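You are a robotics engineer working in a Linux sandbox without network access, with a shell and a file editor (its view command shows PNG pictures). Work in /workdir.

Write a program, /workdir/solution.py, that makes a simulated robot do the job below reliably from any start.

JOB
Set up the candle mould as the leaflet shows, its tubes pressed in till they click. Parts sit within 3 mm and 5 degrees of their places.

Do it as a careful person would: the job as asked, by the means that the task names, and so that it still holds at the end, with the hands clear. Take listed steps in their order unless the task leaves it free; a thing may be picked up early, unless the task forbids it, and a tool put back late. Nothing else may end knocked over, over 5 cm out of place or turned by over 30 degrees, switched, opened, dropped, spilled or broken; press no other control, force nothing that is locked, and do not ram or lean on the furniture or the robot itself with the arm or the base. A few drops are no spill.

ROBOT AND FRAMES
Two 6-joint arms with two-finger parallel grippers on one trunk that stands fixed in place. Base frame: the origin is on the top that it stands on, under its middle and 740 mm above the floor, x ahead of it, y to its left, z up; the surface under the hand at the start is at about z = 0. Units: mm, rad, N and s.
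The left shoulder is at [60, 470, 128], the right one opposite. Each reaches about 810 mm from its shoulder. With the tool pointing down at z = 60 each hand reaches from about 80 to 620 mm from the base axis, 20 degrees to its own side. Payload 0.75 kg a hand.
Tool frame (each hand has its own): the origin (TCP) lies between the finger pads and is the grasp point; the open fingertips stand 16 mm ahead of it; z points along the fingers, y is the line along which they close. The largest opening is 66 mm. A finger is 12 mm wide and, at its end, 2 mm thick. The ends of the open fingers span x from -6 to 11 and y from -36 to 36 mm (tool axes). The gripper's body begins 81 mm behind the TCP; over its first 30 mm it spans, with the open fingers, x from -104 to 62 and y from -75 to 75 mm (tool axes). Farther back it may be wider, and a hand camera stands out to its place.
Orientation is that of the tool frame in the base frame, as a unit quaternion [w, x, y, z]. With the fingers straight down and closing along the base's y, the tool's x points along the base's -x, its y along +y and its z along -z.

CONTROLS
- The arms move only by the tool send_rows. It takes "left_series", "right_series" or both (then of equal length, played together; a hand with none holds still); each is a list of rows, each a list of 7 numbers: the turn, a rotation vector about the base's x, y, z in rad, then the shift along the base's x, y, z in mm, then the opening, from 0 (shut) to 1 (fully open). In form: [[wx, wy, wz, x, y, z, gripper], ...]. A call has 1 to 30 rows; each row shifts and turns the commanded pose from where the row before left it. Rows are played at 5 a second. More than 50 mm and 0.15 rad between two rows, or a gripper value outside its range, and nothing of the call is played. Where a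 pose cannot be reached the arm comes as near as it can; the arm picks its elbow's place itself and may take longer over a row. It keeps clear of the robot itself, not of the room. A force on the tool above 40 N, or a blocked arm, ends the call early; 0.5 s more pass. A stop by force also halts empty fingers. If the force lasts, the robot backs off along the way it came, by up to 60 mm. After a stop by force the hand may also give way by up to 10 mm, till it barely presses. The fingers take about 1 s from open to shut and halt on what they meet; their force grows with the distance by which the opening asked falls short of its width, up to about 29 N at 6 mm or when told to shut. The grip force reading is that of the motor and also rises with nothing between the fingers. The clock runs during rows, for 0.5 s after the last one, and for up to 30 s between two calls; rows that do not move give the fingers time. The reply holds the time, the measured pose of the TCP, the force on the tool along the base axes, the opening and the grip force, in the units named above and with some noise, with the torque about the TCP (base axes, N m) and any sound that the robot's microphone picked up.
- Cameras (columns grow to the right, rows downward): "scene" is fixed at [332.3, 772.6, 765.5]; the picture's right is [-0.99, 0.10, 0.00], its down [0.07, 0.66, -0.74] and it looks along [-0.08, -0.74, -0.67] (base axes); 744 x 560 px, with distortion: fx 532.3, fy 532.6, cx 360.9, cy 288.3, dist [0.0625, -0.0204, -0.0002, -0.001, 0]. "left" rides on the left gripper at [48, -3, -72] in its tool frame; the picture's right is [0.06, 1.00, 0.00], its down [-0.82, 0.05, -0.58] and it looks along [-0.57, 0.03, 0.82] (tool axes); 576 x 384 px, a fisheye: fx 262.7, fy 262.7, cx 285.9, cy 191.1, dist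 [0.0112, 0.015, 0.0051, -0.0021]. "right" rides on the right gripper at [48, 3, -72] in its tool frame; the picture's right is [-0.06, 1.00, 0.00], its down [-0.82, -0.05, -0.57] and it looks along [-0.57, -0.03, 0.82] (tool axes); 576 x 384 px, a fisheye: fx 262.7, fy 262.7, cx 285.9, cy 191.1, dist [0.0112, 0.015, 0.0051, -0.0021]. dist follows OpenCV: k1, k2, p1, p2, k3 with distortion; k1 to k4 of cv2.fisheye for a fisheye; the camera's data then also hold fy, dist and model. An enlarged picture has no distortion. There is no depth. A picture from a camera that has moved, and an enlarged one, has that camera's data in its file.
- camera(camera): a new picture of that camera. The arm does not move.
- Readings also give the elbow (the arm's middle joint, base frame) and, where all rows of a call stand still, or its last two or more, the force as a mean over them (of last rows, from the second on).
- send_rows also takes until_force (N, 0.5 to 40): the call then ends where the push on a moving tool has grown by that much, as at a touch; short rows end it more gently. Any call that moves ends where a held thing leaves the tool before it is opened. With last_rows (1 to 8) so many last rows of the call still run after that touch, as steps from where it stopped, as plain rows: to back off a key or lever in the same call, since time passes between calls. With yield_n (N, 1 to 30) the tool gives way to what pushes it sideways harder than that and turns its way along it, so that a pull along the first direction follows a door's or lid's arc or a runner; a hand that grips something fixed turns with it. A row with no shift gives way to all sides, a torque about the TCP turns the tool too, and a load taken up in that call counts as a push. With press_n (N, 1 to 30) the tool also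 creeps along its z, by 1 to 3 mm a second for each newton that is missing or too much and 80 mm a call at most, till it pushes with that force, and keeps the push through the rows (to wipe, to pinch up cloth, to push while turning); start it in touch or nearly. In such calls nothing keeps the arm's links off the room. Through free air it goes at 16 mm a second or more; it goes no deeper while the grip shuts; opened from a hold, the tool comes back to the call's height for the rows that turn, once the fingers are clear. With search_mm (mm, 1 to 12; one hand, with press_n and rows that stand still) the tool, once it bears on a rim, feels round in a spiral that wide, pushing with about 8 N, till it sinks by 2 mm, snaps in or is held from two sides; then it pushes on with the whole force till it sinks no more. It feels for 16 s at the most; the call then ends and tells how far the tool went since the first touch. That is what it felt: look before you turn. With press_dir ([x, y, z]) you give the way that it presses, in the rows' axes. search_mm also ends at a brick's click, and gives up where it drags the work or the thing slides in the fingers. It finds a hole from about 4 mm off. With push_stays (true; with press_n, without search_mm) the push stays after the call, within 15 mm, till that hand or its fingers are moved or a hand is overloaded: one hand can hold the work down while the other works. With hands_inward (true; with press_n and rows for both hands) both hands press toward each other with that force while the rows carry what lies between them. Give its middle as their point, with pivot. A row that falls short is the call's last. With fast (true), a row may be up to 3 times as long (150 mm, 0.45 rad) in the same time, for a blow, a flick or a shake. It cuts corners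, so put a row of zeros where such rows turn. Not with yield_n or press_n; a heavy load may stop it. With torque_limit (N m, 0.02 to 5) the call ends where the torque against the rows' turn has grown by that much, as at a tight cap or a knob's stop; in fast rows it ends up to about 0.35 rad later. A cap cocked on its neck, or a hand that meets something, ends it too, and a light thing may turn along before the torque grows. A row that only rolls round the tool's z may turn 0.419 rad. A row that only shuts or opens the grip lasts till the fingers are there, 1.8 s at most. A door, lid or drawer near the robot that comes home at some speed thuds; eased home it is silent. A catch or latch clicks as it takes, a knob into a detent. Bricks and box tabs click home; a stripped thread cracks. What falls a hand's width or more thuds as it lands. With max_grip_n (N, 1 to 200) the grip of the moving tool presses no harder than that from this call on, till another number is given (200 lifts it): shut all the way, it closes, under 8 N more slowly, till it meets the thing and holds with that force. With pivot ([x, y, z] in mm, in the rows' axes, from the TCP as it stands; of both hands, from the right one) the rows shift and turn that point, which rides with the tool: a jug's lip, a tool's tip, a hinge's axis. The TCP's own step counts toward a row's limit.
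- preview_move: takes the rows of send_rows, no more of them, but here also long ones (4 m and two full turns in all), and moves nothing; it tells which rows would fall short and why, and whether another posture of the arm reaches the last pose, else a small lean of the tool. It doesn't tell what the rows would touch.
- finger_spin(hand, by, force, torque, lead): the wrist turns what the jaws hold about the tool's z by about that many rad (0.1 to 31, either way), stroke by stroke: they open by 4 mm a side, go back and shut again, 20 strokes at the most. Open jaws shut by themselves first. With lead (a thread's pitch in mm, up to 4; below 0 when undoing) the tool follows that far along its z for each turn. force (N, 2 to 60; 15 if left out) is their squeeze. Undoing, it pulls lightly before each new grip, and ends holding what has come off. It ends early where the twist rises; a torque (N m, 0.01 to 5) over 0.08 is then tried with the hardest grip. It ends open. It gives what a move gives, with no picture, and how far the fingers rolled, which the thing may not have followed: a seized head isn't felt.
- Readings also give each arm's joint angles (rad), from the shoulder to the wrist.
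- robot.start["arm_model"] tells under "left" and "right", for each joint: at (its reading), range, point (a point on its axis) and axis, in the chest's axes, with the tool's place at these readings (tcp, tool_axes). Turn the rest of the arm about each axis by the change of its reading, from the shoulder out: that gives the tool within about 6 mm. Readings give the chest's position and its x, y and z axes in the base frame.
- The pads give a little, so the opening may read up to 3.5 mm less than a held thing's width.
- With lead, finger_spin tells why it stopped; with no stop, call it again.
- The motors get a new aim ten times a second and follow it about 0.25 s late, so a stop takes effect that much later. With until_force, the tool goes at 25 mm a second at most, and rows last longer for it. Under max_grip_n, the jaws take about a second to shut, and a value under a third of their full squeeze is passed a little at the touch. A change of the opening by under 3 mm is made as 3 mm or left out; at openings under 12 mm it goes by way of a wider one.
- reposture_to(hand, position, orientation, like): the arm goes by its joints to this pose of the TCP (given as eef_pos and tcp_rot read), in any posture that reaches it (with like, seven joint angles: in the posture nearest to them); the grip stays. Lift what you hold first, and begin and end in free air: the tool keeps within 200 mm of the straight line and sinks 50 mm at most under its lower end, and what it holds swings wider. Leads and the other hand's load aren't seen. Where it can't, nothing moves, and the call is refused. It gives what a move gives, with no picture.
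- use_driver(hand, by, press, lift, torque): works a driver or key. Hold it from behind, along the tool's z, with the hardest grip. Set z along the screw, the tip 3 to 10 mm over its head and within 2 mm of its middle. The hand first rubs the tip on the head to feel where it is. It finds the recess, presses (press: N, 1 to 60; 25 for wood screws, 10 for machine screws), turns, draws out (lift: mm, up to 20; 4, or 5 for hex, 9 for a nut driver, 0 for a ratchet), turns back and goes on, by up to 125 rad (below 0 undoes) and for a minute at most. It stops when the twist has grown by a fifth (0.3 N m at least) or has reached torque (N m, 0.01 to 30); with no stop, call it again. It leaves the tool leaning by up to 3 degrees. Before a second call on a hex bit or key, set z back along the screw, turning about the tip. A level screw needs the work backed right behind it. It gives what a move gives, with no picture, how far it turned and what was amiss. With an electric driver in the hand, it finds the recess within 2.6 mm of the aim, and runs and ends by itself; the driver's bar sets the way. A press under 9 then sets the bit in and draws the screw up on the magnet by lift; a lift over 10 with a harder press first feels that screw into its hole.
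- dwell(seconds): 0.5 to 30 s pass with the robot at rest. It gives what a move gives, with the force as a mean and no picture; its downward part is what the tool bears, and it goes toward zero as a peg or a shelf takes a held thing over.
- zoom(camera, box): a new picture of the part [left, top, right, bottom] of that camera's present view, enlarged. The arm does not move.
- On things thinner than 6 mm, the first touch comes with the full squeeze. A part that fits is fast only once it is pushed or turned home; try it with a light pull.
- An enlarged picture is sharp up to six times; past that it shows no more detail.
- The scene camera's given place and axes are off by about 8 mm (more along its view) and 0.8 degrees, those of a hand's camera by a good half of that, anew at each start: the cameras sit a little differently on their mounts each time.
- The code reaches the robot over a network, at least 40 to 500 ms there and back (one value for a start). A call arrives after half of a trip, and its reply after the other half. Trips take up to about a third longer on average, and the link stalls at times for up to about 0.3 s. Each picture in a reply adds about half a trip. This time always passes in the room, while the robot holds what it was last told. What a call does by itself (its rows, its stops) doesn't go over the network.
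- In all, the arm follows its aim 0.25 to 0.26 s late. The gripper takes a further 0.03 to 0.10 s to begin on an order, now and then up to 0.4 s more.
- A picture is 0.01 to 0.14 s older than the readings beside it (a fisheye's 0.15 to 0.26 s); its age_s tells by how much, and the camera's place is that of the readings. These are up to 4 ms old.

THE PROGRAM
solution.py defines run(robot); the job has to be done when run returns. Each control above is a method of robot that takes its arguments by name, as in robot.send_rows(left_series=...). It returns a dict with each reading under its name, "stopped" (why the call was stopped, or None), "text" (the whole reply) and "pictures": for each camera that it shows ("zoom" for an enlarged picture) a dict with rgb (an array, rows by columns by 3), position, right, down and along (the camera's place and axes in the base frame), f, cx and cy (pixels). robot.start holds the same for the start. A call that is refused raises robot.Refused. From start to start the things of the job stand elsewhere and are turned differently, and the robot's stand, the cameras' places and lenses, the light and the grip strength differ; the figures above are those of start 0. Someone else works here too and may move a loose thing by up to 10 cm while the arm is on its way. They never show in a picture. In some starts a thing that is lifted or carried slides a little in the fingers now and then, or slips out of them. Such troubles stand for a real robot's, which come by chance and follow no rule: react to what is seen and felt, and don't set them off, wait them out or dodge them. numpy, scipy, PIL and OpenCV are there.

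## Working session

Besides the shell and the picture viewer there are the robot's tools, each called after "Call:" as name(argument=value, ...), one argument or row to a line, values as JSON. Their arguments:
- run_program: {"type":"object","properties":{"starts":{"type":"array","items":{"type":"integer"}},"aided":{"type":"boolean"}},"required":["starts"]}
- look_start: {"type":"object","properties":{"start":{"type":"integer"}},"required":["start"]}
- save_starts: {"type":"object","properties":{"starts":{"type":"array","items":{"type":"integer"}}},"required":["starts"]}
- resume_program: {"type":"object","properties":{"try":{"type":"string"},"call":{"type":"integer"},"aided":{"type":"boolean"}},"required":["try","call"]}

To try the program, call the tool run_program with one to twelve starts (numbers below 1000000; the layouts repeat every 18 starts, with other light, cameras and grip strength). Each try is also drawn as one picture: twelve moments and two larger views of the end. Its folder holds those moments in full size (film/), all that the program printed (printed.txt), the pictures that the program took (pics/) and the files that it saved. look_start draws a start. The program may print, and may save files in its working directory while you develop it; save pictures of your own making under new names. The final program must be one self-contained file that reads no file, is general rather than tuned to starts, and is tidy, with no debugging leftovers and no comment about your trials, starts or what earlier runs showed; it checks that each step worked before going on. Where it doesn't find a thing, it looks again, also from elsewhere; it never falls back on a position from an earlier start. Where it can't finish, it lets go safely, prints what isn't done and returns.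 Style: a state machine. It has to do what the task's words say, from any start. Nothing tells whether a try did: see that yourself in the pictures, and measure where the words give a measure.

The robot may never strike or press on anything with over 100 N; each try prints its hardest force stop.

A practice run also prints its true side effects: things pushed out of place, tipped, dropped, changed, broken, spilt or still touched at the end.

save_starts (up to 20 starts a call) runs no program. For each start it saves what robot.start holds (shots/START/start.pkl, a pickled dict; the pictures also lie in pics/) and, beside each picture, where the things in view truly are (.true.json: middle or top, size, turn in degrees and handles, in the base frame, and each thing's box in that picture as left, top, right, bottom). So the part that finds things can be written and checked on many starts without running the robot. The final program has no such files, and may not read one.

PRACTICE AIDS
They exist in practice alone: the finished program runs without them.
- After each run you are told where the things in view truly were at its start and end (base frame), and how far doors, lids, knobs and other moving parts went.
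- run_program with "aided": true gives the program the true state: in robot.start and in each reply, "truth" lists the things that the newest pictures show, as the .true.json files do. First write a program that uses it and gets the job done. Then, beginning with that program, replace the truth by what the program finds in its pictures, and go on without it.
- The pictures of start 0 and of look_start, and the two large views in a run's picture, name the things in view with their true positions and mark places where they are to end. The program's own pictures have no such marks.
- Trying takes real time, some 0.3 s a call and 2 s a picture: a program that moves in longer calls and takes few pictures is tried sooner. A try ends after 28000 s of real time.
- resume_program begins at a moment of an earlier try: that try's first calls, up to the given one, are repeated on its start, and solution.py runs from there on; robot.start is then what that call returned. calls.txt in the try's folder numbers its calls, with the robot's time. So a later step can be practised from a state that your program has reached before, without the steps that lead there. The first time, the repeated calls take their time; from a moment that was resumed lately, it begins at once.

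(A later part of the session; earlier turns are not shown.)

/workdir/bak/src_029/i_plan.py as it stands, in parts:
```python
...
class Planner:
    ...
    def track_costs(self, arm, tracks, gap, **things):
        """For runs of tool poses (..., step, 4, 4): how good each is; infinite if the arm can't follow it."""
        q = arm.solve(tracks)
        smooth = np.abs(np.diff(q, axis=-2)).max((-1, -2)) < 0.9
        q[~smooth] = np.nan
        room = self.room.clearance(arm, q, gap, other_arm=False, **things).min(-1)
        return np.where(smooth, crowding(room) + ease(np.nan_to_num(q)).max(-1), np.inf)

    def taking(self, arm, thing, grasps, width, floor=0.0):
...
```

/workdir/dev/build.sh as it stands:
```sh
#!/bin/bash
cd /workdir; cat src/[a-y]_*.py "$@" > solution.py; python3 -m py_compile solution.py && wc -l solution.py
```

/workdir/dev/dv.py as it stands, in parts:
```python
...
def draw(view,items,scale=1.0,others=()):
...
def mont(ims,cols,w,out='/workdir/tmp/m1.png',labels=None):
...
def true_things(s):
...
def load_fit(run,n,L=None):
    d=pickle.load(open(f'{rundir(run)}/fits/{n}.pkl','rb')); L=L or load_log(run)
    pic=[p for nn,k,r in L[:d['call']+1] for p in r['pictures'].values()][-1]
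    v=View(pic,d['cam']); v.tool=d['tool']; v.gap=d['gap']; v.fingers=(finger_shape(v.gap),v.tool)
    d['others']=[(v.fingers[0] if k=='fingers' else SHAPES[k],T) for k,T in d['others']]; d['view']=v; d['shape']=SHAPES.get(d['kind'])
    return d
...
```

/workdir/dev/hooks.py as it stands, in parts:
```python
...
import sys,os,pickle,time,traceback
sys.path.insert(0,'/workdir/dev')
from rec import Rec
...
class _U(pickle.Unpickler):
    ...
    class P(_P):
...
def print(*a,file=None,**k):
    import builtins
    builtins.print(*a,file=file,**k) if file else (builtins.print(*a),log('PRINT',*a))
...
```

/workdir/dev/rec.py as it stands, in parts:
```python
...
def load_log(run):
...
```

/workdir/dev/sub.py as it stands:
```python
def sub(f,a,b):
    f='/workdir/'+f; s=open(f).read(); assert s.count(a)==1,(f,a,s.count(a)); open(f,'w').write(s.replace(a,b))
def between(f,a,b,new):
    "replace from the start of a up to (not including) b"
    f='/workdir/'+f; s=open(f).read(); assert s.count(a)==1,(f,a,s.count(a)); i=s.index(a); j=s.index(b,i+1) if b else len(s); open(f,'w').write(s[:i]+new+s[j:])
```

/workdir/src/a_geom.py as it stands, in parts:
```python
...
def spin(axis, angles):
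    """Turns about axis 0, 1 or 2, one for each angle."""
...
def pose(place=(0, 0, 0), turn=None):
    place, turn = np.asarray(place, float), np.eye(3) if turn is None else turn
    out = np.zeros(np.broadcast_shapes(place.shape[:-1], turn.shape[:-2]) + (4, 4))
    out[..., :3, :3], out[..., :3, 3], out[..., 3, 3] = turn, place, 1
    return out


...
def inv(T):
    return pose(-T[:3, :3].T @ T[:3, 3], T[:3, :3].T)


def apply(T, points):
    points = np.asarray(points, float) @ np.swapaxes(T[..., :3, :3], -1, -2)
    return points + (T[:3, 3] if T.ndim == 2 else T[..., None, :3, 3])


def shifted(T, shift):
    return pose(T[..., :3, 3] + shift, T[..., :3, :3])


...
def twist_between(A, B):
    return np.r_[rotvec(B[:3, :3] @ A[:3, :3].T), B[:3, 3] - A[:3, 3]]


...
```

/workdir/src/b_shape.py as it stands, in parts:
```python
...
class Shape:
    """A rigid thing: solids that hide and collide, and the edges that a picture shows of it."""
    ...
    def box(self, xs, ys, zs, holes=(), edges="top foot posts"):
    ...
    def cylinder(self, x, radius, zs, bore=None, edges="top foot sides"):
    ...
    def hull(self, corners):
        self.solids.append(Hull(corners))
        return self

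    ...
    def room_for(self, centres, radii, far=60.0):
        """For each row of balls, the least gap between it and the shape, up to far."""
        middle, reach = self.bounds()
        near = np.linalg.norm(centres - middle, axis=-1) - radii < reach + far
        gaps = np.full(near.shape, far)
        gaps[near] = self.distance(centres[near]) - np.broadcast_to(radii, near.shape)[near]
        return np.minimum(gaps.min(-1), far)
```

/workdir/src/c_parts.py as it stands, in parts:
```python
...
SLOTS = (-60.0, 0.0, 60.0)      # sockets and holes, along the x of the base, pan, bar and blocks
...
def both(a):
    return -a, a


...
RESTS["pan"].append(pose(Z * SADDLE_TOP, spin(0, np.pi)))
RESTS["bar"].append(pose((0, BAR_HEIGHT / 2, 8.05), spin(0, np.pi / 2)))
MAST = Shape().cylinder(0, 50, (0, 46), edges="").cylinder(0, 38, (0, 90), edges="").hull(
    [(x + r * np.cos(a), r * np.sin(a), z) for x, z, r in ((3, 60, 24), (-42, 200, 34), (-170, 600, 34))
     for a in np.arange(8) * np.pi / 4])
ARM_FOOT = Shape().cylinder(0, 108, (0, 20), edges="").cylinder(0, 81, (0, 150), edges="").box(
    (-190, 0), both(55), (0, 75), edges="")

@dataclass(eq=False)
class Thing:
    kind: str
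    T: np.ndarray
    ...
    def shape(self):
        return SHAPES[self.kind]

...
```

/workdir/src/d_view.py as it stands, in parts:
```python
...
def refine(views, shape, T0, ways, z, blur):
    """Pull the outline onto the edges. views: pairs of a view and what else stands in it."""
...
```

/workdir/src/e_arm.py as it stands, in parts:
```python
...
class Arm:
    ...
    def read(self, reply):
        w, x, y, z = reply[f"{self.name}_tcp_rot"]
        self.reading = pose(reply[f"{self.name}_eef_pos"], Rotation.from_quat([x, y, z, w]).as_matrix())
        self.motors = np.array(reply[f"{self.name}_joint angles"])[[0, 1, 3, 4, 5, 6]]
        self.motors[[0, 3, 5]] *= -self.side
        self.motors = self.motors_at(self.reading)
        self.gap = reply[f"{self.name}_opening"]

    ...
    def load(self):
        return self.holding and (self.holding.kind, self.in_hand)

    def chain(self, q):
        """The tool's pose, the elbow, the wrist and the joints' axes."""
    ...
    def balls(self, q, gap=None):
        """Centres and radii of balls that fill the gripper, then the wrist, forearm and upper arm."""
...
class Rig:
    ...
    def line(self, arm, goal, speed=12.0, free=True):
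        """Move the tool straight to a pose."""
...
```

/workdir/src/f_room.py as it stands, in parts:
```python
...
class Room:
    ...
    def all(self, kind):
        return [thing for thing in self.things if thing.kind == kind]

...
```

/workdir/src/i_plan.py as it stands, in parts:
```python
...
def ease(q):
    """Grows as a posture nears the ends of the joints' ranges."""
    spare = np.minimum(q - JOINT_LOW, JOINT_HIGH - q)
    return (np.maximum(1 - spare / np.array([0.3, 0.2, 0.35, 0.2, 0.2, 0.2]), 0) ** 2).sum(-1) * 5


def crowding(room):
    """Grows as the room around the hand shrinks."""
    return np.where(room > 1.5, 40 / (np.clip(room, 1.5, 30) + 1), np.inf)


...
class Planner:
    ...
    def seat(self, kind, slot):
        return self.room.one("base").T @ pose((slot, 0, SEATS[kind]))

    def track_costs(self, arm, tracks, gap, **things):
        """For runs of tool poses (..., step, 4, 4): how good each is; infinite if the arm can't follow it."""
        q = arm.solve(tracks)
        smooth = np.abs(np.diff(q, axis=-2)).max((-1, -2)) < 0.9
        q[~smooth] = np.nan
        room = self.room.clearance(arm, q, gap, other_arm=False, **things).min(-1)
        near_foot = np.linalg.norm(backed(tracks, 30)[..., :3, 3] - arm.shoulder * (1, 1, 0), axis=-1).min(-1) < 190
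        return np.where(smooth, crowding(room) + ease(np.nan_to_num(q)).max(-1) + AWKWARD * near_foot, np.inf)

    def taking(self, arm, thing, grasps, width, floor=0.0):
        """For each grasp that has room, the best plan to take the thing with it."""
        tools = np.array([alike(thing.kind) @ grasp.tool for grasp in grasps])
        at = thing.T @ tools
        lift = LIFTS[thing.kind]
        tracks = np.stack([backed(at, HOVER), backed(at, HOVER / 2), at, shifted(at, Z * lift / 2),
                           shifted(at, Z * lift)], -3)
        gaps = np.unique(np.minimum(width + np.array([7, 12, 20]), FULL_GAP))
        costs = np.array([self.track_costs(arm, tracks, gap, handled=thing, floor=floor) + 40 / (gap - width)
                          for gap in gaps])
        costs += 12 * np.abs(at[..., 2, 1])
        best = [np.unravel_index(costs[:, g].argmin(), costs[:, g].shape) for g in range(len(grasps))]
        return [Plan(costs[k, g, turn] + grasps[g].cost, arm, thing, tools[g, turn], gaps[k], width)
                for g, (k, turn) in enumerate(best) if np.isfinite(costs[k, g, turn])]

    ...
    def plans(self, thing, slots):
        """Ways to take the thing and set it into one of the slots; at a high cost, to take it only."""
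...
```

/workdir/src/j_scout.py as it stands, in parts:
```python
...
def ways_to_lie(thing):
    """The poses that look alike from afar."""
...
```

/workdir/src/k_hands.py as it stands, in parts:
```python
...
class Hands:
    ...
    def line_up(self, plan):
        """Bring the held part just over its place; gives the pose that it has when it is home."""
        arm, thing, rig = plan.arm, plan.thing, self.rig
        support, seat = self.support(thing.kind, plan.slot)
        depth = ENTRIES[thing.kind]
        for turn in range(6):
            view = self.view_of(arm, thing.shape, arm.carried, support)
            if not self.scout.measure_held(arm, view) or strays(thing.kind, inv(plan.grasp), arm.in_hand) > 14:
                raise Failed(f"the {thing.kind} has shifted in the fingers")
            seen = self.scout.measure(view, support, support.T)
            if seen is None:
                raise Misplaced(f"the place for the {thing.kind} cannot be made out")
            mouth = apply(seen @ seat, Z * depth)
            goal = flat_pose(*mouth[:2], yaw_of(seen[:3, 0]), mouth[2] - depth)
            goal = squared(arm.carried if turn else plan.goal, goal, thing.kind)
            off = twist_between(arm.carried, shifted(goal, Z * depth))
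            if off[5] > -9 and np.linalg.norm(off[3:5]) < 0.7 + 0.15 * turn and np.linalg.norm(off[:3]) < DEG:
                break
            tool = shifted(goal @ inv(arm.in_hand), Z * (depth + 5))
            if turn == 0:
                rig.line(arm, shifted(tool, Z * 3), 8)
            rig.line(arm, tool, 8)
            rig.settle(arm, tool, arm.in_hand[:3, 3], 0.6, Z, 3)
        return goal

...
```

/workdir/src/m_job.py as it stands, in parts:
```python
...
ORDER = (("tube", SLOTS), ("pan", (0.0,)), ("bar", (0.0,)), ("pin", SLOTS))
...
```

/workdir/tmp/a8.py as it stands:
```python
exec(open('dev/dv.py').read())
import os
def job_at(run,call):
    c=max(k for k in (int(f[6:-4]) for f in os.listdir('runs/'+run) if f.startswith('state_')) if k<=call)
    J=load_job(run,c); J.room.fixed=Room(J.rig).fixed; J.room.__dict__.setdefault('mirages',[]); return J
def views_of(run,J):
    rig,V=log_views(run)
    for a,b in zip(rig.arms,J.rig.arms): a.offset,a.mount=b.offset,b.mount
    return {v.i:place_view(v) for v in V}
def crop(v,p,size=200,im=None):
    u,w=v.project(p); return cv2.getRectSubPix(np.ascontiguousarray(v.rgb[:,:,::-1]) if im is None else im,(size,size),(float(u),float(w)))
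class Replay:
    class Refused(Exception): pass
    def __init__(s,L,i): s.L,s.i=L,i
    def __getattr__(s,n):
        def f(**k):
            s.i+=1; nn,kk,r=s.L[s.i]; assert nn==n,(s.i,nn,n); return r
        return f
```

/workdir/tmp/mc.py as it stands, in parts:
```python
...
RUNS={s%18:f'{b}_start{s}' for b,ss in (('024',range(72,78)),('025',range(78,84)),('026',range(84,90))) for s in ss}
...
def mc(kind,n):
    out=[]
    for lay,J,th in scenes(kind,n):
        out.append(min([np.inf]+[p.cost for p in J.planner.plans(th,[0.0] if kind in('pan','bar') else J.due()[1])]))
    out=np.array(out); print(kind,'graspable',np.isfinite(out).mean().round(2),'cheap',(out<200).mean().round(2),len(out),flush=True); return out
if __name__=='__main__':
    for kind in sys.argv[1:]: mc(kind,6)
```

```bash
cd /workdir; for s in 102 103 104 105 106 107; do echo "== $s"; grep "SLANT\|LETGO\|PRINT\|>> search\|>> put_down\|>> hand_over\|>> press_down\|END\|pop" runs/031_start$s/out.txt | grep -v "no hand" | cut -c1-130; done
```

```text
== 102
[68]    LETGO tube [ 310. -105.  143.]
[70] PRINT carry: test: let go
[76] >> search 212s c0 
[82] PRINT choose: the tube is not where it was
[82] >> search 222s c0 
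[119] >> press_down 300s c0 
[171] >> press_down 410s c1 
[245]    LETGO pan [ 258. -134.  209.]
[247] PRINT carry: test: let go
[255] >> search 592s c3 
[274] >> hand_over 633s c3 
[318]    LETGO bar [ 343. -133.  190.]
[320] PRINT carry: test: let go
[327] >> search 746s c3 
[338] PRINT take: the bar is not under the hand
[339] >> search 776s c3 
[351]    SLANT bar 3 468 0.35 n562 (array([256., 200.,  95.]), array([ 0.24,  0.84, -0.48]))
[511] PRINT The candle mould is set up.
[511] END real 778 cpu 132 MB 441
== 103
[97]    LETGO tube [433.  37. 197.]
[99] PRINT carry: test: let go
[106] >> search 244s c1 
[161] >> put_down 345s c2 
[248]    LETGO bar [ 349. -216.  194.]
[250] PRINT carry: test: let go
[257] >> search 532s c3 
[309]    LETGO pin [339. 136. 190.]
[311] PRINT carry: test: let go
[319] >> search 652s c3 
[422] PRINT take: stopped in row 1 (right hand): the held thing left the tool; the commanded pose is now the measured one
[431] >> search 850s c3 
[451] >> hand_over 892s c3 
[498] PRINT The candle mould is set up.
[498] END real 720 cpu 133 MB 441
== 104
[114] >> press_down 265s c1 
[143] >> put_down 318s c2 
[166]    LETGO tube [251.  -2. 152.]
[168] PRINT carry: test: let go
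[176] >> search 391s c2 
[199] >> put_down 438s c2 
[261]    LETGO pan [237. -41. 220.]
[263] PRINT carry: test: let go
[271] >> search 580s c3 
[297]    HEARD ['heard: pop'] play ['follow', 'line', 'lower', 'lower', 'set_in']
[297]    lowered True [ 0.2  0.1  0.1  0.  -0.3  1.1] [2.8, -5.4, 0.0] 53.6 24.6 ['heard: pop']
[320]    HEARD ['heard: pop'] play ['follow', 'line', 'line_up', 'set_in', 'g']
[369]    LETGO pin [361. 116. 178.]
[371] PRINT carry: test: let go
[379] >> search 798s c3 
[499] PRINT The candle mould is set up.
[499] END real 721 cpu 136 MB 440
== 105
[69]    LETGO tube [ 315. -108.   88.]
[71] PRINT carry: test: let go
[77] >> search 192s c0 
[83] PRINT choose: the tube is not where it was
[83] >> search 202s c0 
[93]    SLANT tube 3 1000 0.73 n607 (array([ 266., -116.,   38.]), array([-0.85, -0.33, -0.41]))
[212]    LETGO pan [ 283. -146.  225.]
[214] PRINT carry: test: let go
[222] >> search 496s c3 
[274]    LETGO bar [353. -30. 222.]
[276] PRINT carry: test: let go
[283] >> search 612s c3 
[304] >> hand_over 647s c3 
[467] PRINT The candle mould is set up.
[467] END real 702 cpu 134 MB 441
== 106
[90] >> press_down 210s c0 
[131]    LETGO tube [213. -44. 155.]
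[133] PRINT carry: test: let go
[140] >> search 320s c1 
[181] PRINT take: the tube is not under the hand
[182] >> search 415s c2 
[218] >> press_down 488s c2 
[260] PRINT set_in: the pan does not go in
[292]    LETGO bar [ 70.  71. 223.]
[294] PRINT carry: test: let go
[301] >> search 649s c3 
[326] PRINT Not done: 1 bar(s) not set in, 3 pin(s) not set in
[326] END real 529 cpu 102 MB 432
== 107
[94] >> press_down 244s c0 
[142] >> press_down 347s c1 
[175] PRINT take: the arm falls short of a pose
[182] >> search 429s c2 
[201] PRINT carry: stopped in row 11 (left hand): the held thing left the tool; the commanded pose is now the measured one
[209] >> search 492s c2 
[267]    LETGO pan [281. -91. 207.]
[269] PRINT carry: test: let go
[277] >> search 648s c3 
[283] PRINT choose: the pan is not where it was
[283] >> search 664s c3 
[305] >> hand_over 708s c3 
[324] PRINT set_in: the pan has shifted in the fingers
[470]    LETGO pin [502.  44. 203.]
[472] PRINT carry: test: let go
[486] >> search 1076s c3 
[508] >> hand_over 1122s c3 
[551] PRINT The candle mould is set up.
[551] END real 801 cpu 125 MB 442
```

```bash
cd /workdir && awk -F'[][]' '$2>=327 && $2<=362' runs/031_start102/out.txt | cut -c1-170; echo; awk -F'[][]' '$2>=286 && $2<=345' runs/031_start104/out.txt | cut -c1-170
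```

```text
[327]    fit89 measure stand 0.92 n726 m0.72 [ 0.1  0.1 -0.   0.5  1.   1.3]
[327]    fit90 inspect pan 0.89 n515 m0.65 [-0.1 -0.1  0.  -1.1 -0.8  0.7]
[327]    fit91 inspect pan 0.89 n515 m0.66 [-0.2 -0.1 -0.  -1.2 -0.8  0.9]
[327]    inspect True pan 
[327] >> choose 746s c3 
[327] >> search 746s c3 
[331] [('base', 305, -54), ('leaflet', 655, -4), ('pin block', 396, 195), ('pin', 398, 135), ('pin', 400, 256), ('pin', 398, 194), ('tube block', 276, 216), ('bar', 420, 
[331] >> choose 757s c3 
[333]    fit92 examine bar 0.56 n352 m0.38 [ 0.   0.   5.6  1.2 -5.1  2.6]
[333]    fit93 examine bar 0.74 n292 m0.43 [ 0.  -0.   5.6 -1.8 -6.6 12.6]
[333] >> take 760s c3 ('right', 'bar', array([418., -34.,  21.]), None, np.float64(216.6), np.float64(36.1))
[338]    fit94 measure bar 0.47 n100 m0.31 [-0.2  0.2  0.6 -0.3  0.1 -5.8]
[338]    fit95 measure bar 0.53 n103 m0.37 [ -0.1  -0.    0.8  -0.2  -0.5 -10.4]
[338] PRINT take: the bar is not under the hand
[338] >> recover 773s c3 
[339] >> choose 776s c3 
[339] >> search 776s c3 
[351]    SLANT bar 3 468 0.35 n562 (array([256., 200.,  95.]), array([ 0.24,  0.84, -0.48]))
[353] [('base', 305, -54), ('leaflet', 655, -4), ('pin block', 396, 195), ('pin', 398, 135), ('pin', 400, 256), ('pin', 398, 194), ('tube block', 276, 216), ('bar', 402, 
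[353] >> choose 822s c3 
[355]    fit96 examine bar 0.64 n320 m0.45 [ 0.   0.  -0.3  1.   2.   2.1]
[355]    fit97 examine bar 0.59 n272 m0.32 [ 0.   0.  -0.2 -3.9  1.6 10.7]
[355] >> take 826s c3 ('right', 'bar', array([403., -56.,  11.]), 0.0, np.float64(12.5), np.float64(36.1))
[361]    fit98 measure bar 0.61 n171 m0.43 [-0.3  0.3 -1.6 -1.7  2.5  6. ]

[286] >> carry 615s c3 
[287]    fit80 measure_held pan 0.93 n513 m0.65 [ 0.1  0.4  0.2 -0.2  0.4 -0.1]
[289] >> set_in 624s c3 
[290]    fit81 measure_held pan 0.89 n507 m0.61 [ 0.  -0.   0.  -0.2  0.1 -0. ]
[290]    fit82 measure stand 0.68 n195 m0.46 [-0.   0.2  0.2  0.9  0.1  1.5]
[295]    settle 1.7 -> [-0.4 -0.4 -0. ] [-0.2  0.2  0. ] 3
[296]    fit83 measure_held pan 0.91 n507 m0.63 [ 0.  -0.1 -0.   0.  -0.1  0.1]
[296]    fit84 measure stand 0.78 n171 m0.51 [-0.2  0.  -0.   1.2 -0.2  1.5]
[296]    lined [-0.1  0.1  0.2 -0.3 -0.6 11. ] [0.0, -2.1, -0.4] 53.6 25.1 []
[297]    HEARD ['heard: pop'] play ['follow', 'line', 'lower', 'lower', 'set_in']
[297]    lowered True [ 0.2  0.1  0.1  0.  -0.3  1.1] [2.8, -5.4, 0.0] 53.6 24.6 ['heard: pop']
[297] >> release 636s c2 
[298]    HEARD ['heard: snap'] play ['set_gap', 'let_go', 'release', 'g', 'run']
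[300]    fit85 measure stand 0.95 n184 m0.64 [ 0.1 -0.   0.   0.9  1.8  1.3]
[300]    fit86 inspect pan 0.86 n492 m0.63 [ 0.   0.1  0.1 -0.4 -1.   0.9]
[300]    fit87 inspect pan 0.86 n492 m0.64 [ 0.   0.2  0.1 -0.4 -1.   0.9]
[300]    inspect True pan 
[300] >> choose 640s c3 
[303]    fit88 examine bar 0.97 n278 m0.78 [ 0.   0.  -0.3 -0.8  1.8  2.4]
[303]    fit89 examine bar 0.97 n212 m0.50 [  0.    0.   -0.3   2.7  -2.2 -14.1]
[303] >> take 653s c3 ('right', 'bar', array([ 352., -272.,   11.]), 0.0, np.float64(8.9), np.float64(36.1))
[309]    fit90 measure bar 0.97 n220 m0.73 [-0.2 -0.2  0.1  0.  -0.7  0.4]
[311]    fit91 measure bar 0.97 n214 m0.72 [-0.  -0.   0.  -0.   0.5 -0. ]
[311]    settle 1.7 -> [0.1 0.4 1.7] [ 0.  -0.1 -0. ] 0
[312]    settle 0.7 -> [-0.3  0.3 -0.6] [ 0.2 -0.1 -0.3] 0
[314] >> carry 676s c3 
[315]    fit92 measure_held bar 0.98 n200 m0.73 [ 0.1  0.3 -0.2 -0.4  0.1 -0.4]
[317] >> set_in 688s c3 
[318]    fit93 measure_held bar 0.97 n195 m0.69 [ 0.3  0.1 -0.  -0.   0.1  0.3]
[318]    fit94 measure pan 0.94 n195 m0.60 [-0.   0.3  0.2 -1.1 -4.7 -0. ]
[320]    HEARD ['heard: pop'] play ['follow', 'line', 'line_up', 'set_in', 'g']
[321]    HEARD ['heard: snap'] play ['follow', 'line', 'settle', 'settle', 'line_up']
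[322]    settle 1.8 -> [ 0.4 -0.1  0. ] [-0.  -0.1  0. ] 2
[323]    fit95 measure_held bar 0.96 n196 m0.69 [-0.   0.4 -0.  -0.1  0.  -0. ]
[323]    fit96 measure pan 0.83 n237 m0.57 [ 0.4 -0.3  0.3  0.1 -0.8  4.1]
[327]    settle 1.5 -> [0.2 1.4 0.7] [ 0.4  0.  -0.1] 3
[328]    fit97 measure_held bar 0.96 n196 m0.68 [-0.   0.2 -0.  -0.  -0.1 -0. ]
[328]    fit98 measure pan 0.80 n240 m0.56 [ 0.3 -0.2  0.3 -0.5 -1.6  3.7]
[332]    settle 1.4 -> [-0.6 -0.1  0.7] [-0.   0.1  0.1] 3
[333]    fit99 measure_held bar 0.95 n196 m0.69 [ 0.   0.2 -0.  -0.1  0.1  0.1]
[333]    fit100 measure pan 0.82 n239 m0.57 [0.3 0.3 0.4 0.  2.3 4.6]
[337]    settle 1.0 -> [ 0.7 -0.7 -0.3] [-0.2  0.  -0.3] 3
[338]    fit101 measure_held bar 0.95 n198 m0.68 [ 0.   0.1 -0.  -0.  -0.  -0.1]
[338]    fit102 measure pan 0.83 n258 m0.61 [ 0.2  0.   0.3 -0.3 -0.5  4.1]
[342]    settle 1.8 -> [ 0.2  0.4 -0.2] [ 0.1 -0.  -0. ] 3
[343]    fit103 measure_held bar 0.94 n193 m0.68 [ 0.1 -0.2 -0.   0.1  0.3  0.4]
[343]    fit104 measure pan 0.80 n240 m0.57 [ 0.3 -0.1  0.3 -0.1 -0.8  4.1]
[343]    lined [ 0.3 -0.2  0.   0.2  0.9 14.9] [1.0, 2.4, 0.0] 15.2 25.3 []
```

```bash
cd /workdir && awk -F'[][]' '$2>=172 && $2<=186' runs/031_start106/out.txt | cut -c1-170; echo ...; awk -F'[][]' '$2>=246 && $2<=276' runs/031_start106/out.txt | cut -c1-170; echo; awk -F'[][]' '$2>=160 && $2<=186' runs/031_start107/out.txt | cut -c1-170
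```

```text
[172] >> release 395s c2 
[175]    fit40 measure base 0.88 n203 m0.58 [-0.2 -0.1  0.3 -0.7  0.3  0.8]
[175]    fit41 inspect tube 0.96 n205 m0.64 [ 0.1 -0.3 -0.   0.3  0.1  0.3]
[175]    fit42 inspect tube 0.95 n204 m0.65 [ 0.1 -0.6  0.   0.9  0.   0.3]
[175]    inspect True tube 
[175] >> choose 399s c2 
[175] >> take 399s c2 ('right', 'tube', array([ 359., -255.,   19.]), 0.0, np.float64(9.3), np.float64(45.9))
[181]    fit43 measure tube 0.00 n0 m-inf [0. 0. 0. 0. 0. 0.]
[181]    fit44 measure tube 0.08 n231 m0.02 [-0.3  1.2  9.6 10.4 10.5 -0.3]
[181] PRINT take: the tube is not under the hand
[181] >> recover 413s c2 
[182] >> choose 415s c2 
[182] >> search 415s c2 
[185] [('base', 140, -1), ('leaflet', -235, 71), ('pin block', 45, -248), ('pin', 58, -304), ('pin', 41, -247), ('pin', 24, -190), ('tube block', 173, -271), ('pan', 329,
[185] >> choose 423s c2 
...
[246]    fit63 measure pan 0.93 n541 m0.64 [-0.4  0.2  0.1 -0.2  0.5 -1.2]
[248]    fit64 measure pan 0.93 n527 m0.63 [ 0.1  0.   0.  -0.3  0.  -0.6]
[248]    settle 1.7 -> [-0.   0.7  1.5] [ 0.  -0.  -0.2] 0
[249]    settle 1.8 -> [ 0.6 -1.6  0.5] [-0.1 -0.1 -0.2] 0
[251] >> carry 557s c3 
[252]    fit65 measure_held pan 0.93 n529 m0.65 [-0.  -0.2 -0.1  0.3 -0.5  0.3]
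[254] >> set_in 566s c3 
[255]    fit66 measure_held pan 0.89 n526 m0.61 [0.  0.2 0.  0.1 0.  0.1]
[255]    fit67 measure stand 0.84 n206 m0.54 [-0.1 -0.2 -0.   0.3 -0.5 -1.2]
[258]    settle 2.4 -> [ 0.1  0.4 -0.4] [-0.  -0.1 -0. ] 1
[259]    fit68 measure_held pan 0.89 n526 m0.61 [ 0.   0.1  0.  -0.  -0.1  0. ]
[259]    fit69 measure stand 0.87 n180 m0.60 [ 0.3  0.1 -0.  -0.2  0.3 -1.2]
[259]    lined [ 0.   0.  -0.   0.   0.4 10.6] [0.2, 6.3, -4.2] 53.6 33.0 []
[260]    lowered False [ 0.   0.   0.   0.3 -0.6  4.1] [0.6, 0.0, 2.3] 53.6 33.0 []
[260] PRINT set_in: the pan does not go in
[260] >> recover 575s c3 
[261] >> carry 577s c3 
[262]    fit70 measure_held pan 0.88 n534 m0.61 [ 0.1 -0.  -0.   0.   0.  -0. ]
[263] >> set_in 580s c3 
[264]    fit71 measure_held pan 0.89 n526 m0.61 [ 0.  0.  0. -0. -0.  0.]
[264]    fit72 measure stand 0.88 n232 m0.57 [ 0.1 -0.1 -0.   0.2  0.  -1.9]
[269]    settle 0.8 -> [ 0.2  0.7 -1. ] [ 0. -0.  0.] 3
[270]    fit73 measure_held pan 0.88 n526 m0.61 [-0.   0.1  0.  -0.   0.1  0. ]
[270]    fit74 measure stand 0.90 n181 m0.62 [ 0.1 -0.  -0.  -0.2 -0.  -1.4]
[271]    settle 0.7 -> [ 0.4 -0.1 -0.6] [ 0.3  0.  -0. ] 0
[272]    fit75 measure_held pan 0.90 n526 m0.62 [ 0. -0. -0.  0. -0. -0.]
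[272]    fit76 measure stand 0.89 n174 m0.61 [ 0.2 -0.  -0.   0.   0.3 -1.2]
[272]    lined [ 0.3  0.  -0.   0.2 -0.1 10.3] [0.6, -1.3, -2.6] 53.6 32.6 []
[273]    lowered True [-0.1  0.   0.  -0.   0.7  1.4] [1.0, -5.4, -1.0] 53.6 32.2 []
[273] >> release 595s c3 
[276]    fit77 measure stand 1.00 n183 m0.76 [ 0.1 -0.   0.  -0.   0.  -1. ]
[276]    fit78 inspect pan 0.87 n516 m0.61 [ 0.  -0.   0.1 -0.3  0.2  0.8]
[276]    fit79 inspect pan 0.86 n509 m0.61 [-0.1  0.   0.  -0.4  0.5  1. ]
[276]    inspect True pan 
[276] >> choose 598s c3 

[163] >> choose 391s c2 
[163] >> take 391s c2 ('left', 'tube', array([207., 389.,  16.]), 60.0, np.float64(30.8), np.float64(37.9))
[170]    fit35 measure tube 0.90 n236 m0.60 [-0.5 -0.1  0.1  1.7 -0.9 -0.1]
[172]    fit36 measure tube 0.94 n235 m0.62 [-0.  -0.   0.   0.3 -0.2 -0.4]
[174]    settle 3.0 -> [ 0.3 -0.1 -0.3] [ 0.   0.1 -0. ] 2
[175] PRINT take: the arm falls short of a pose
[175] >> recover 416s c2 
[176] >> choose 418s c2 
[176] >> check 418s c2 
[181]    fit37 measure base 0.93 n474 m0.68 [ 0.2  0.2 -0.  -0.4 -0.5  1.3]
[181]    fit38 inspect tube 0.89 n146 m0.62 [ 0.3  0.   0.   0.   0.2 -0.6]
[181]    fit39 inspect tube 0.90 n146 m0.63 [ 0.4 -0.1  0.   0.8  0.3 -1.3]
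[181]    inspect True tube 
[182]    fit40 measure base 0.93 n463 m0.68 [ 0.2  0.1 -0.  -0.4 -0.5  1.2]
[182]    fit41 inspect tube 0.95 n215 m0.69 [ 0.1  0.1  0.   0.  -0.1 -0.5]
[182]    fit42 inspect tube 0.95 n215 m0.69 [ 0.2  0.   0.   0.2 -0.  -0.7]
[182]    inspect True tube 
[182] >> choose 429s c2 
[182] >> search 429s c2 
[186] [('base', 308, -49), ('leaflet', 667, 22), ('pin block', 466, 103), ('pin', 468, 42), ('pin', 468, 102), ('pin', 469, 162), ('tube block', 278, 223), ('pan', 189, -
[186] >> choose 444s c2 
```

```bash
cd /workdir && cat > tmp/b9.py <<'EOF'
exec(open('tmp/a8.py').read())
B,N=pickle.load(open('tmp/bn.pkl','rb')); out=pickle.load(open('runs/030_start100/prev.pkl','rb'))
J=job_at('029_start100',100); arm=J.rig.arms[0]
Q=np.array([b[6] for b in B if b[0]=='footL']); 
OK=np.array([b[7] for b in B if b[0]=='footL']+[p[-1] for p,t in out if 'short' not in t]); OK=OK[np.linalg.norm(arm.chain(OK)[0][:,:2,3]-(60,470),axis=1)<220]
L=load_log('031_start107'); print([l for l in L[175][2]['text'].split('\n') if 'left' in l and ('reach' in l or 'pos' in l or 'angles' in l or 'open' in l)])
arm.read(L[175][2]); r2=arm.motors.copy()
def gap(sh,Q,g=66):
    c,r=arm.balls(np.array(Q),g); return sh.room_for(c[:,:-5]-(60,470,0),r[:-5])
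def cone(*prof): return Shape().hull([(r*np.cos(a),r*np.sin(a),z) for z,r in prof for a in np.arange(16)*np.pi/8])
for name,sh in (('old',ARM_FOOT),('cyl',Shape().cylinder(0,110,(0,105)).cylinder(0,85,(0,150))),('cone',cone((0,125),(70,111),(110,106),(150,85))),('cone2',cone((0,118),(100,110),(150,85)))):
    print(name,np.percentile(gap(sh,Q),[0,25,50,75,90,97,100]).round(),'ok',np.percentile(gap(sh,OK),[0,25,50,75]).round(),'real',gap(sh,[(-0.913,-0.513,2.733,0.042,0.859,-0.41)],46).round(),gap(sh,[r2],38).round())
T=arm.chain(r2)[0]; Wf=inv(pose((60,470,0),spin(2,r2[0])))@T; print(r2,Wf.round(2))
EOF
python3 tmp/b9.py
```

```text
['left_eef_pos: [212.7, 411.4, 35.5]', 'left_opening: 38.0', 'left_joint angles: [-0.033, -0.286, 0.0, 2.637, 0.384, 1.012, -1.497]', "left hand out of reach, approached as far as the arm can: row 2 (row 2: the arm would meet the robot's body; short by 4.0 mm and 0.0 rad)"]
old [-25.  -9.  -1.   9.  23.  27.  30.] ok [-25. -15.  -8.   3.] real [9.] [15.]
cyl [-35. -18. -12.  -6.  -2.   1.   8.] ok [-32. -19. -13.  -7.] real [-9.] [6.]
cone [-45. -21. -15.  -7.  -2.   1.   7.] ok [-44. -23. -16.  -9.] real [-13.] [-2.]
cone2 [-46. -21. -14.  -7.  -2.   2.   7.] ok [-44. -22. -16.  -9.] real [-12.] [-2.]
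[ 0.03 -0.29  2.64 -0.39  1.01  1.5 ] [[ -0.33   0.93  -0.18 150.67]
 [  0.91   0.27  -0.32 -63.65]
 [ -0.25  -0.27  -0.93  35.5 ]
 [  0.     0.     0.     1.  ]]
```

```bash
cd /workdir && python3 -c "
exec(open('tmp/a8.py').read())
mont([cv2.imread(f'runs/031_start104/fits/{n}.jpg') for n in (94,96,100,104)],2,640)"
```

```text
(no output)
```

View /workdir/tmp/m1.png

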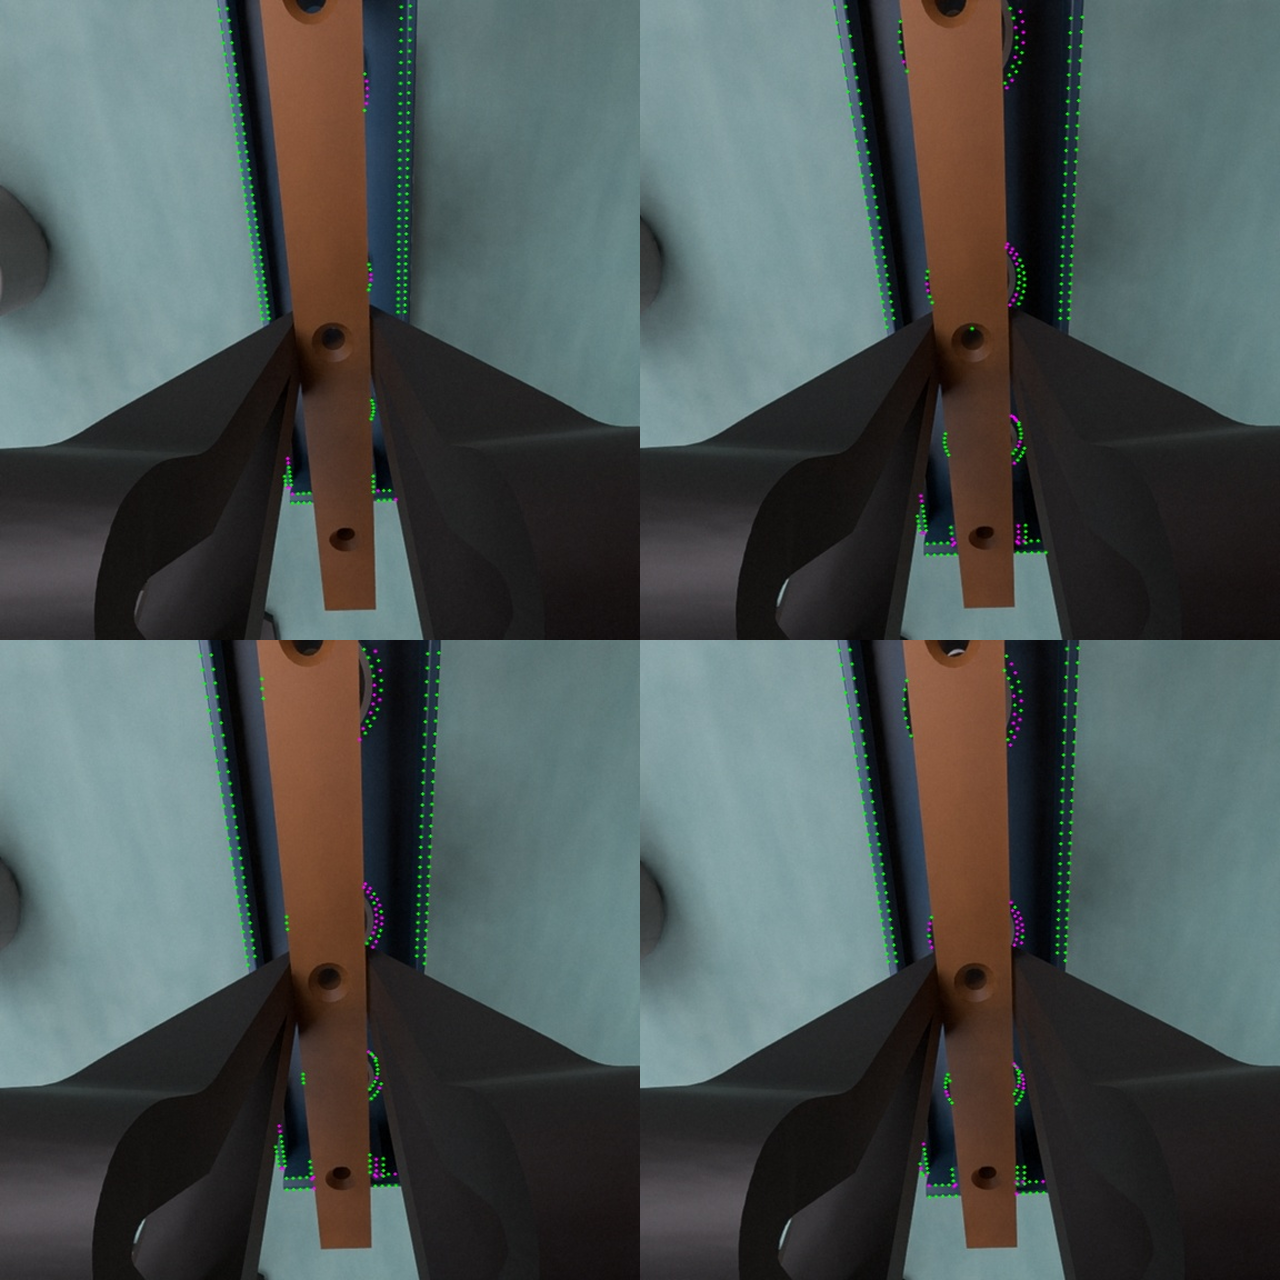

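```bash
cd /workdir && cat > tmp/b10.py <<'EOF'
exec(open('tmp/a8.py').read())
run='031_start104'; L=load_log(run); ims=[]
for n in (94,96,104):
    d=load_fit(run,n,L); v=d['view']; sh=d['shape']; print(n,v.rgb.shape,v.lens['f'],apply(inv(d['T0']),v.eye).round())
    for sh_ in ((0,0,0),(0,-4.7,0),(0,0,4),(0,4,4),(0,0,-3)):
        T0=shifted(d['T0'],np.array(sh_)); f=refine([(v,d['others'])],sh,T0,d['ways'],np.zeros(len(d['ways'])),2.5); print('  ',sh_,twist_between(d['T0'],f.T)[3:].round(1),round(f.score,2),f.count,round(f.merit,3))
    im=draw(v,[(sh,d['T'])],2,d['others']); im=(255*(im/255.)**0.6).astype(np.uint8); H,W=im.shape[:2]
    ims+= [im[:int(H*.5),int(W*.25):int(W*.75)]]
mont(ims,3,520)
for i in range(317,324): r=L[i][2]; print(i,L[i][0],r.get('right_eef_pos'),r.get('right_wrist_force'),[np.round(x,3).tolist() for x in np.array(L[i][1].get('right_series',np.zeros((1,7))))[:,3:6].cumsum(0).round(1)][-5:])
EOF
python3 tmp/b10.py
```

```text
94 (576, 576, 3) 354.0 [-32.   5. 155.]
   (0, 0, 0) [-0.1  2.6  4. ] 0.72 216 0.515
   (0, -4.7, 0) [-0.1 -1.2  4.1] 0.8 218 0.55
   (0, 0, 4) [-0.1 -0.4  4.5] 0.84 219 0.578
   (0, 4, 4) [-0.1  5.   4.5] 0.78 209 0.547
   (0, 0, -3) [ 0.  -4.8 -6.9] 0.89 197 0.555
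96 (576, 576, 3) 350.4 [-29.   3. 127.]
   (0, 0, 0) [ 1.1  0.2 -1.2] 0.76 217 0.476
   (0, -4.7, 0) [ 0.8 -5.2 -0.8] 0.68 225 0.447
   (0, 0, 4) [ 0.1 -0.7  4.1] 0.81 235 0.578
   (0, 4, 4) [0.  5.3 4.2] 0.73 219 0.518
   (0, 0, -3) [-0.2 -3.9 -7.1] 0.84 179 0.46
104 (576, 576, 3) 350.7 [-33.   2. 131.]
   (0, 0, 0) [ 1.1 -0.9 -1.4] 0.8 208 0.523
   (0, -4.7, 0) [ 1.1 -6.5 -1.3] 0.79 218 0.523
   (0, 0, 4) [-0.1 -0.7  4.1] 0.8 242 0.572
   (0, 4, 4) [-0.1  5.5  4.2] 0.69 236 0.508
   (0, 0, -3) [ 1.1 -0.9 -1.5] 0.79 209 0.519
317 send_rows [259.1, -2.5, 207.8] [-2.8, -7.3, -4.5] [[-47.6, 131.3, 4.9], [-45.3, 137.1, -2.8], [-45.3, 137.1, -2.8], [-45.3, 137.1, -2.8], [-44.6, 134.4, 0.7]]
318 zoom None None [[0.0, 0.0, 0.0]]
319 send_rows [257.4, -5.2, 182.3] [0.1, -1.6, -2.4] [[-2.3, -3.6, -16.1], [-2.7, -4.2, -22.5], [-2.7, -4.2, -22.5], [-2.7, -4.2, -22.5], [-1.6, -2.6, -25.8]]
320 send_rows [256.8, -5.9, 177.7] [-1.9, -3.6, -2.8] [[-2.0, -0.7, -5.3], [-2.0, -0.7, -5.3], [-2.0, -0.7, -5.3], [0.1, -0.3, -3.0]]
321 send_rows [258.1, -3.9, 179.6] [2.0, 4.8, 0.0] [[-1.3, 1.3, 8.5], [-1.3, 1.3, 8.5], [-1.3, 1.3, 8.5], [0.0, 0.1, 0.6]]
322 send_rows [257.5, -5.7, 179.5] [-0.3, -1.8, -1.6] [[-1.1, -2.3, 3.4], [-1.1, -2.3, 3.4], [-1.1, -2.3, 3.4], [-0.3, -0.4, -0.1]]
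323 zoom None None [[0.0, 0.0, 0.0]]
```

View /workdir/tmp/m1.png

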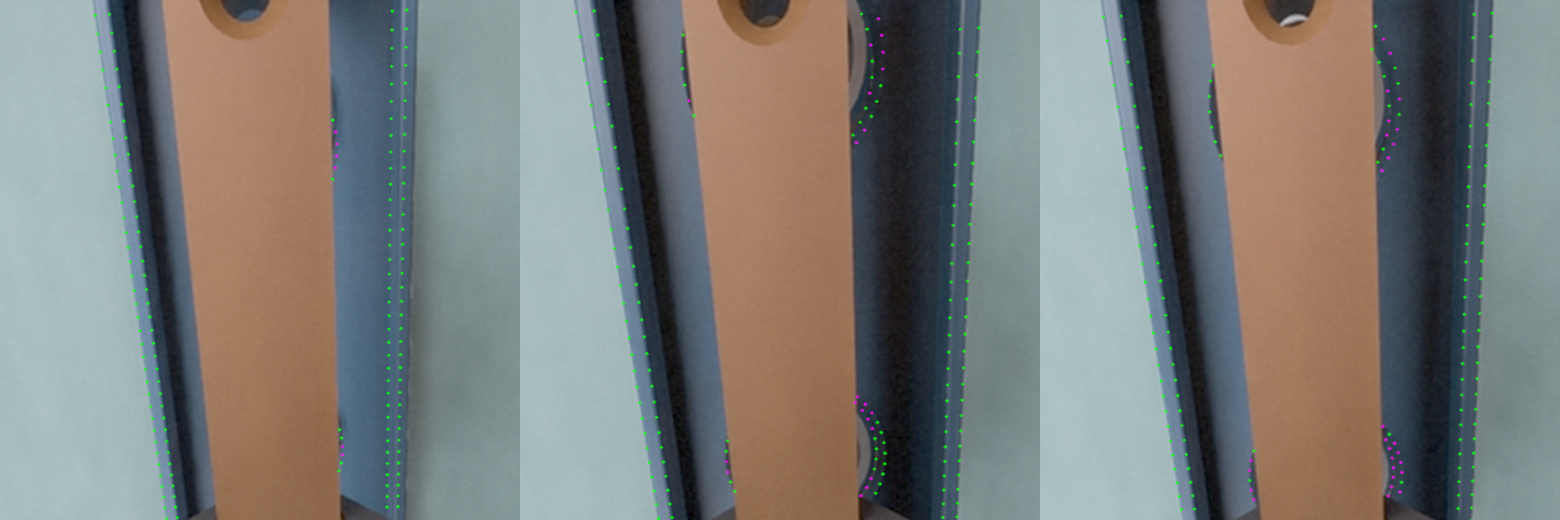

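```bash
cd /workdir && cat > tmp/b11.py <<'EOF'
exec(open('tmp/mc.py').read())
for lay,run in RUNS.items():
    c=min(int(f[6:-4]) for f in os.listdir('runs/'+run) if f.startswith('state_'))
    J=job_at(run,c); R=J.room; P=J.planner
    R.things=[t for t in R.things if t.kind not in('tube',)]+[t for t in true_things(lay) if t.kind=='tube']
    if lay==10: R.things=[t for t in R.things if t.kind!='leaflet']+[t for t in true_things(10) if t.kind=='leaflet']
    out=[]
    for t in R.all('tube'):
        cs=[]
        for T in ways_to_lie(t)[:2-t.upright]:
            t.T=T; cs.append(round(min([999]+[p.cost for p in P.plans(t,SLOTS)])))
        out.append(cs)
    for kd,slots in ORDER:
        if kd!='tube': out.append([round(min([999]+[p.cost for p in P.plans(t,slots)])) for t in R.all(kd)])
        for t,s in zip(R.all(kd),slots): t.T,t.slot=P.seat(kd,s),s
    print(lay,out,flush=True)
EOF
sed -i "s/^if __name__=='__main__':/if __name__=='__main__' and 'mc.py' in sys.argv[0]:/" tmp/mc.py
cat > tmp/e1.py <<'EOF'
import sys; sys.path.insert(0,'/workdir/dev')
from sub import *
between('src/i_plan.py','        near_foot = ','\n    def taking','''        return np.where(smooth, crowding(room) + ease(np.nan_to_num(q)).max(-1), np.inf)
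''')
sub('src/k_hands.py','''            tool = shifted(goal @ inv(arm.in_hand), Z * (depth + 5))
            if turn == 0:
                rig.line(arm, shifted(tool, Z * 3), 8)
''','''            tool = shifted(goal @ inv(arm.in_hand), Z * (depth + (5 if turn else 13)))
''')
sub('src/k_hands.py','''            if off[5] > -9 and np.linalg.norm(off[3:5]) < 0.7 + 0.15 * turn and''','''            if off[5] > -9 and np.linalg.norm(off[3:5]) < 0.55 + 0.15 * turn and''')
sub('src/k_hands.py',"for turn in range(6):","for turn in range(7):")
EOF
python3 tmp/e1.py; python3 tmp/b11.py > tmp/o1.txt
cat > tmp/e1.py <<'EOF'
import sys; sys.path.insert(0,'/workdir/dev')
from sub import *
between('src/c_parts.py','MAST = ','\n\n@dataclass(eq=False)','''

def rings(*sections):
    """Points on level circles, each given as (x, z, radius)."""
    return [(x + r * np.cos(a), r * np.sin(a), z) for x, z, r in sections for a in np.arange(12) * np.pi / 6]


# The robot's own body, with the margin that it keeps around it.
MAST = Shape().cylinder(0, 50, (0, 46), edges="").cylinder(0, 38, (0, 90), edges="").hull(
    rings((3, 60, 24), (-42, 200, 33), (-170, 600, 33)))
ARM_FOOT = Shape().hull(rings((0, 0, 118), (0, 100, 110), (0, 150, 85))).box((-190, 0), both(55), (0, 75), edges="")
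''')
sub('src/c_parts.py','''spin(0, np.pi / 2)))

''','''spin(0, np.pi / 2)))

''')
EOF
python3 tmp/e1.py; sed -n '/^RESTS\["bar"\]/,/^class Thing/p' src/c_parts.py; python3 tmp/b11.py > tmp/o2.txt; diff tmp/o1.txt tmp/o2.txt; cat tmp/o2.txt
```

```text
RESTS["bar"].append(pose((0, BAR_HEIGHT / 2, 8.05), spin(0, np.pi / 2)))


def rings(*sections):
    """Points on level circles, each given as (x, z, radius)."""
    return [(x + r * np.cos(a), r * np.sin(a), z) for x, z, r in sections for a in np.arange(12) * np.pi / 6]


# The robot's own body, with the margin that it keeps around it.
MAST = Shape().cylinder(0, 50, (0, 46), edges="").cylinder(0, 38, (0, 90), edges="").hull(
    rings((3, 60, 24), (-42, 200, 33), (-170, 600, 33)))
ARM_FOOT = Shape().hull(rings((0, 0, 118), (0, 100, 110), (0, 150, 85))).box((-190, 0), both(55), (0, 75), edges="")


@dataclass(eq=False)
class Thing:
2,3c2,3
< 1 [[225, 999], [19, 11], [7, 7], [9], [12], [9, 10, 10]]
< 2 [[6, 23], [6, 7], [6, 6], [9], [10], [8, 11, 9]]
---
> 1 [[225, 999], [19, 17], [7, 7], [9], [12], [9, 10, 10]]
> 2 [[6, 23], [6, 8], [6, 6], [9], [10], [8, 11, 9]]
5c5
< 4 [[7, 6], [6, 9], [10, 18], [9], [9], [8, 9, 9]]
---
> 4 [[7, 6], [6, 17], [10, 18], [9], [9], [8, 9, 9]]
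8c8
< 7 [[6, 6], [13, 18], [6, 10], [10], [10], [8, 9, 10]]
---
> 7 [[6, 6], [13, 18], [7, 19], [10], [10], [8, 9, 10]]
11c11
< 10 [[8, 7], [24, 999], [10, 6], [9], [9], [9, 9, 8]]
---
> 10 [[8, 7], [223, 999], [10, 6], [10], [9], [9, 9, 8]]
16c16
< 15 [[19, 10], [6, 6], [6, 6], [8], [9], [8, 10, 8]]
---
> 15 [[19, 12], [6, 6], [6, 6], [8], [9], [8, 10, 8]]
18c18
< 17 [[6, 6], [21, 6], [6, 8], [9], [9], [9, 8, 8]]
---
> 17 [[6, 6], [218, 6], [6, 8], [9], [9], [9, 8, 8]]
0 [[7, 219], [9, 7], [37, 13], [9], [9], [9, 9, 9]]
1 [[225, 999], [19, 17], [7, 7], [9], [12], [9, 10, 10]]
2 [[6, 23], [6, 8], [6, 6], [9], [10], [8, 11, 9]]
3 [[9, 6], [6, 8], [9, 8], [9], [9], [8, 8, 10]]
4 [[7, 6], [6, 17], [10, 18], [9], [9], [8, 9, 9]]
5 [[15, 9], [6, 6], [6, 6], [8], [9], [8, 9, 8]]
6 [[5], [9, 221], [7, 7], [10], [10], [9, 8, 11]]
7 [[6, 6], [13, 18], [7, 19], [10], [10], [8, 9, 10]]
8 [[6, 6], [7, 218], [11, 12], [9], [9], [8, 9, 8]]
9 [[6, 6], [6, 11], [6, 6], [8], [10], [8, 9, 8]]
10 [[8, 7], [223, 999], [10, 6], [10], [9], [9, 9, 8]]
11 [[6, 21], [5], [6, 6], [9], [9], [8, 9, 8]]
12 [[22, 233], [6, 212], [8, 7], [9], [9], [8, 9, 8]]
13 [[6, 21], [7, 6], [6, 6], [8], [9], [8, 9, 9]]
14 [[12, 6], [11, 35], [7, 219], [8], [9], [8, 8, 9]]
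15 [[19, 12], [6, 6], [6, 6], [8], [9], [8, 10, 8]]
16 [[7, 36], [6, 6], [6, 6], [10], [10], [10, 10, 10]]
17 [[6, 6], [218, 6], [6, 8], [9], [9], [9, 8, 8]]
```

```bash
cd /workdir && dev/build.sh dev/hooks.py
```

```text
2497 solution.py
```

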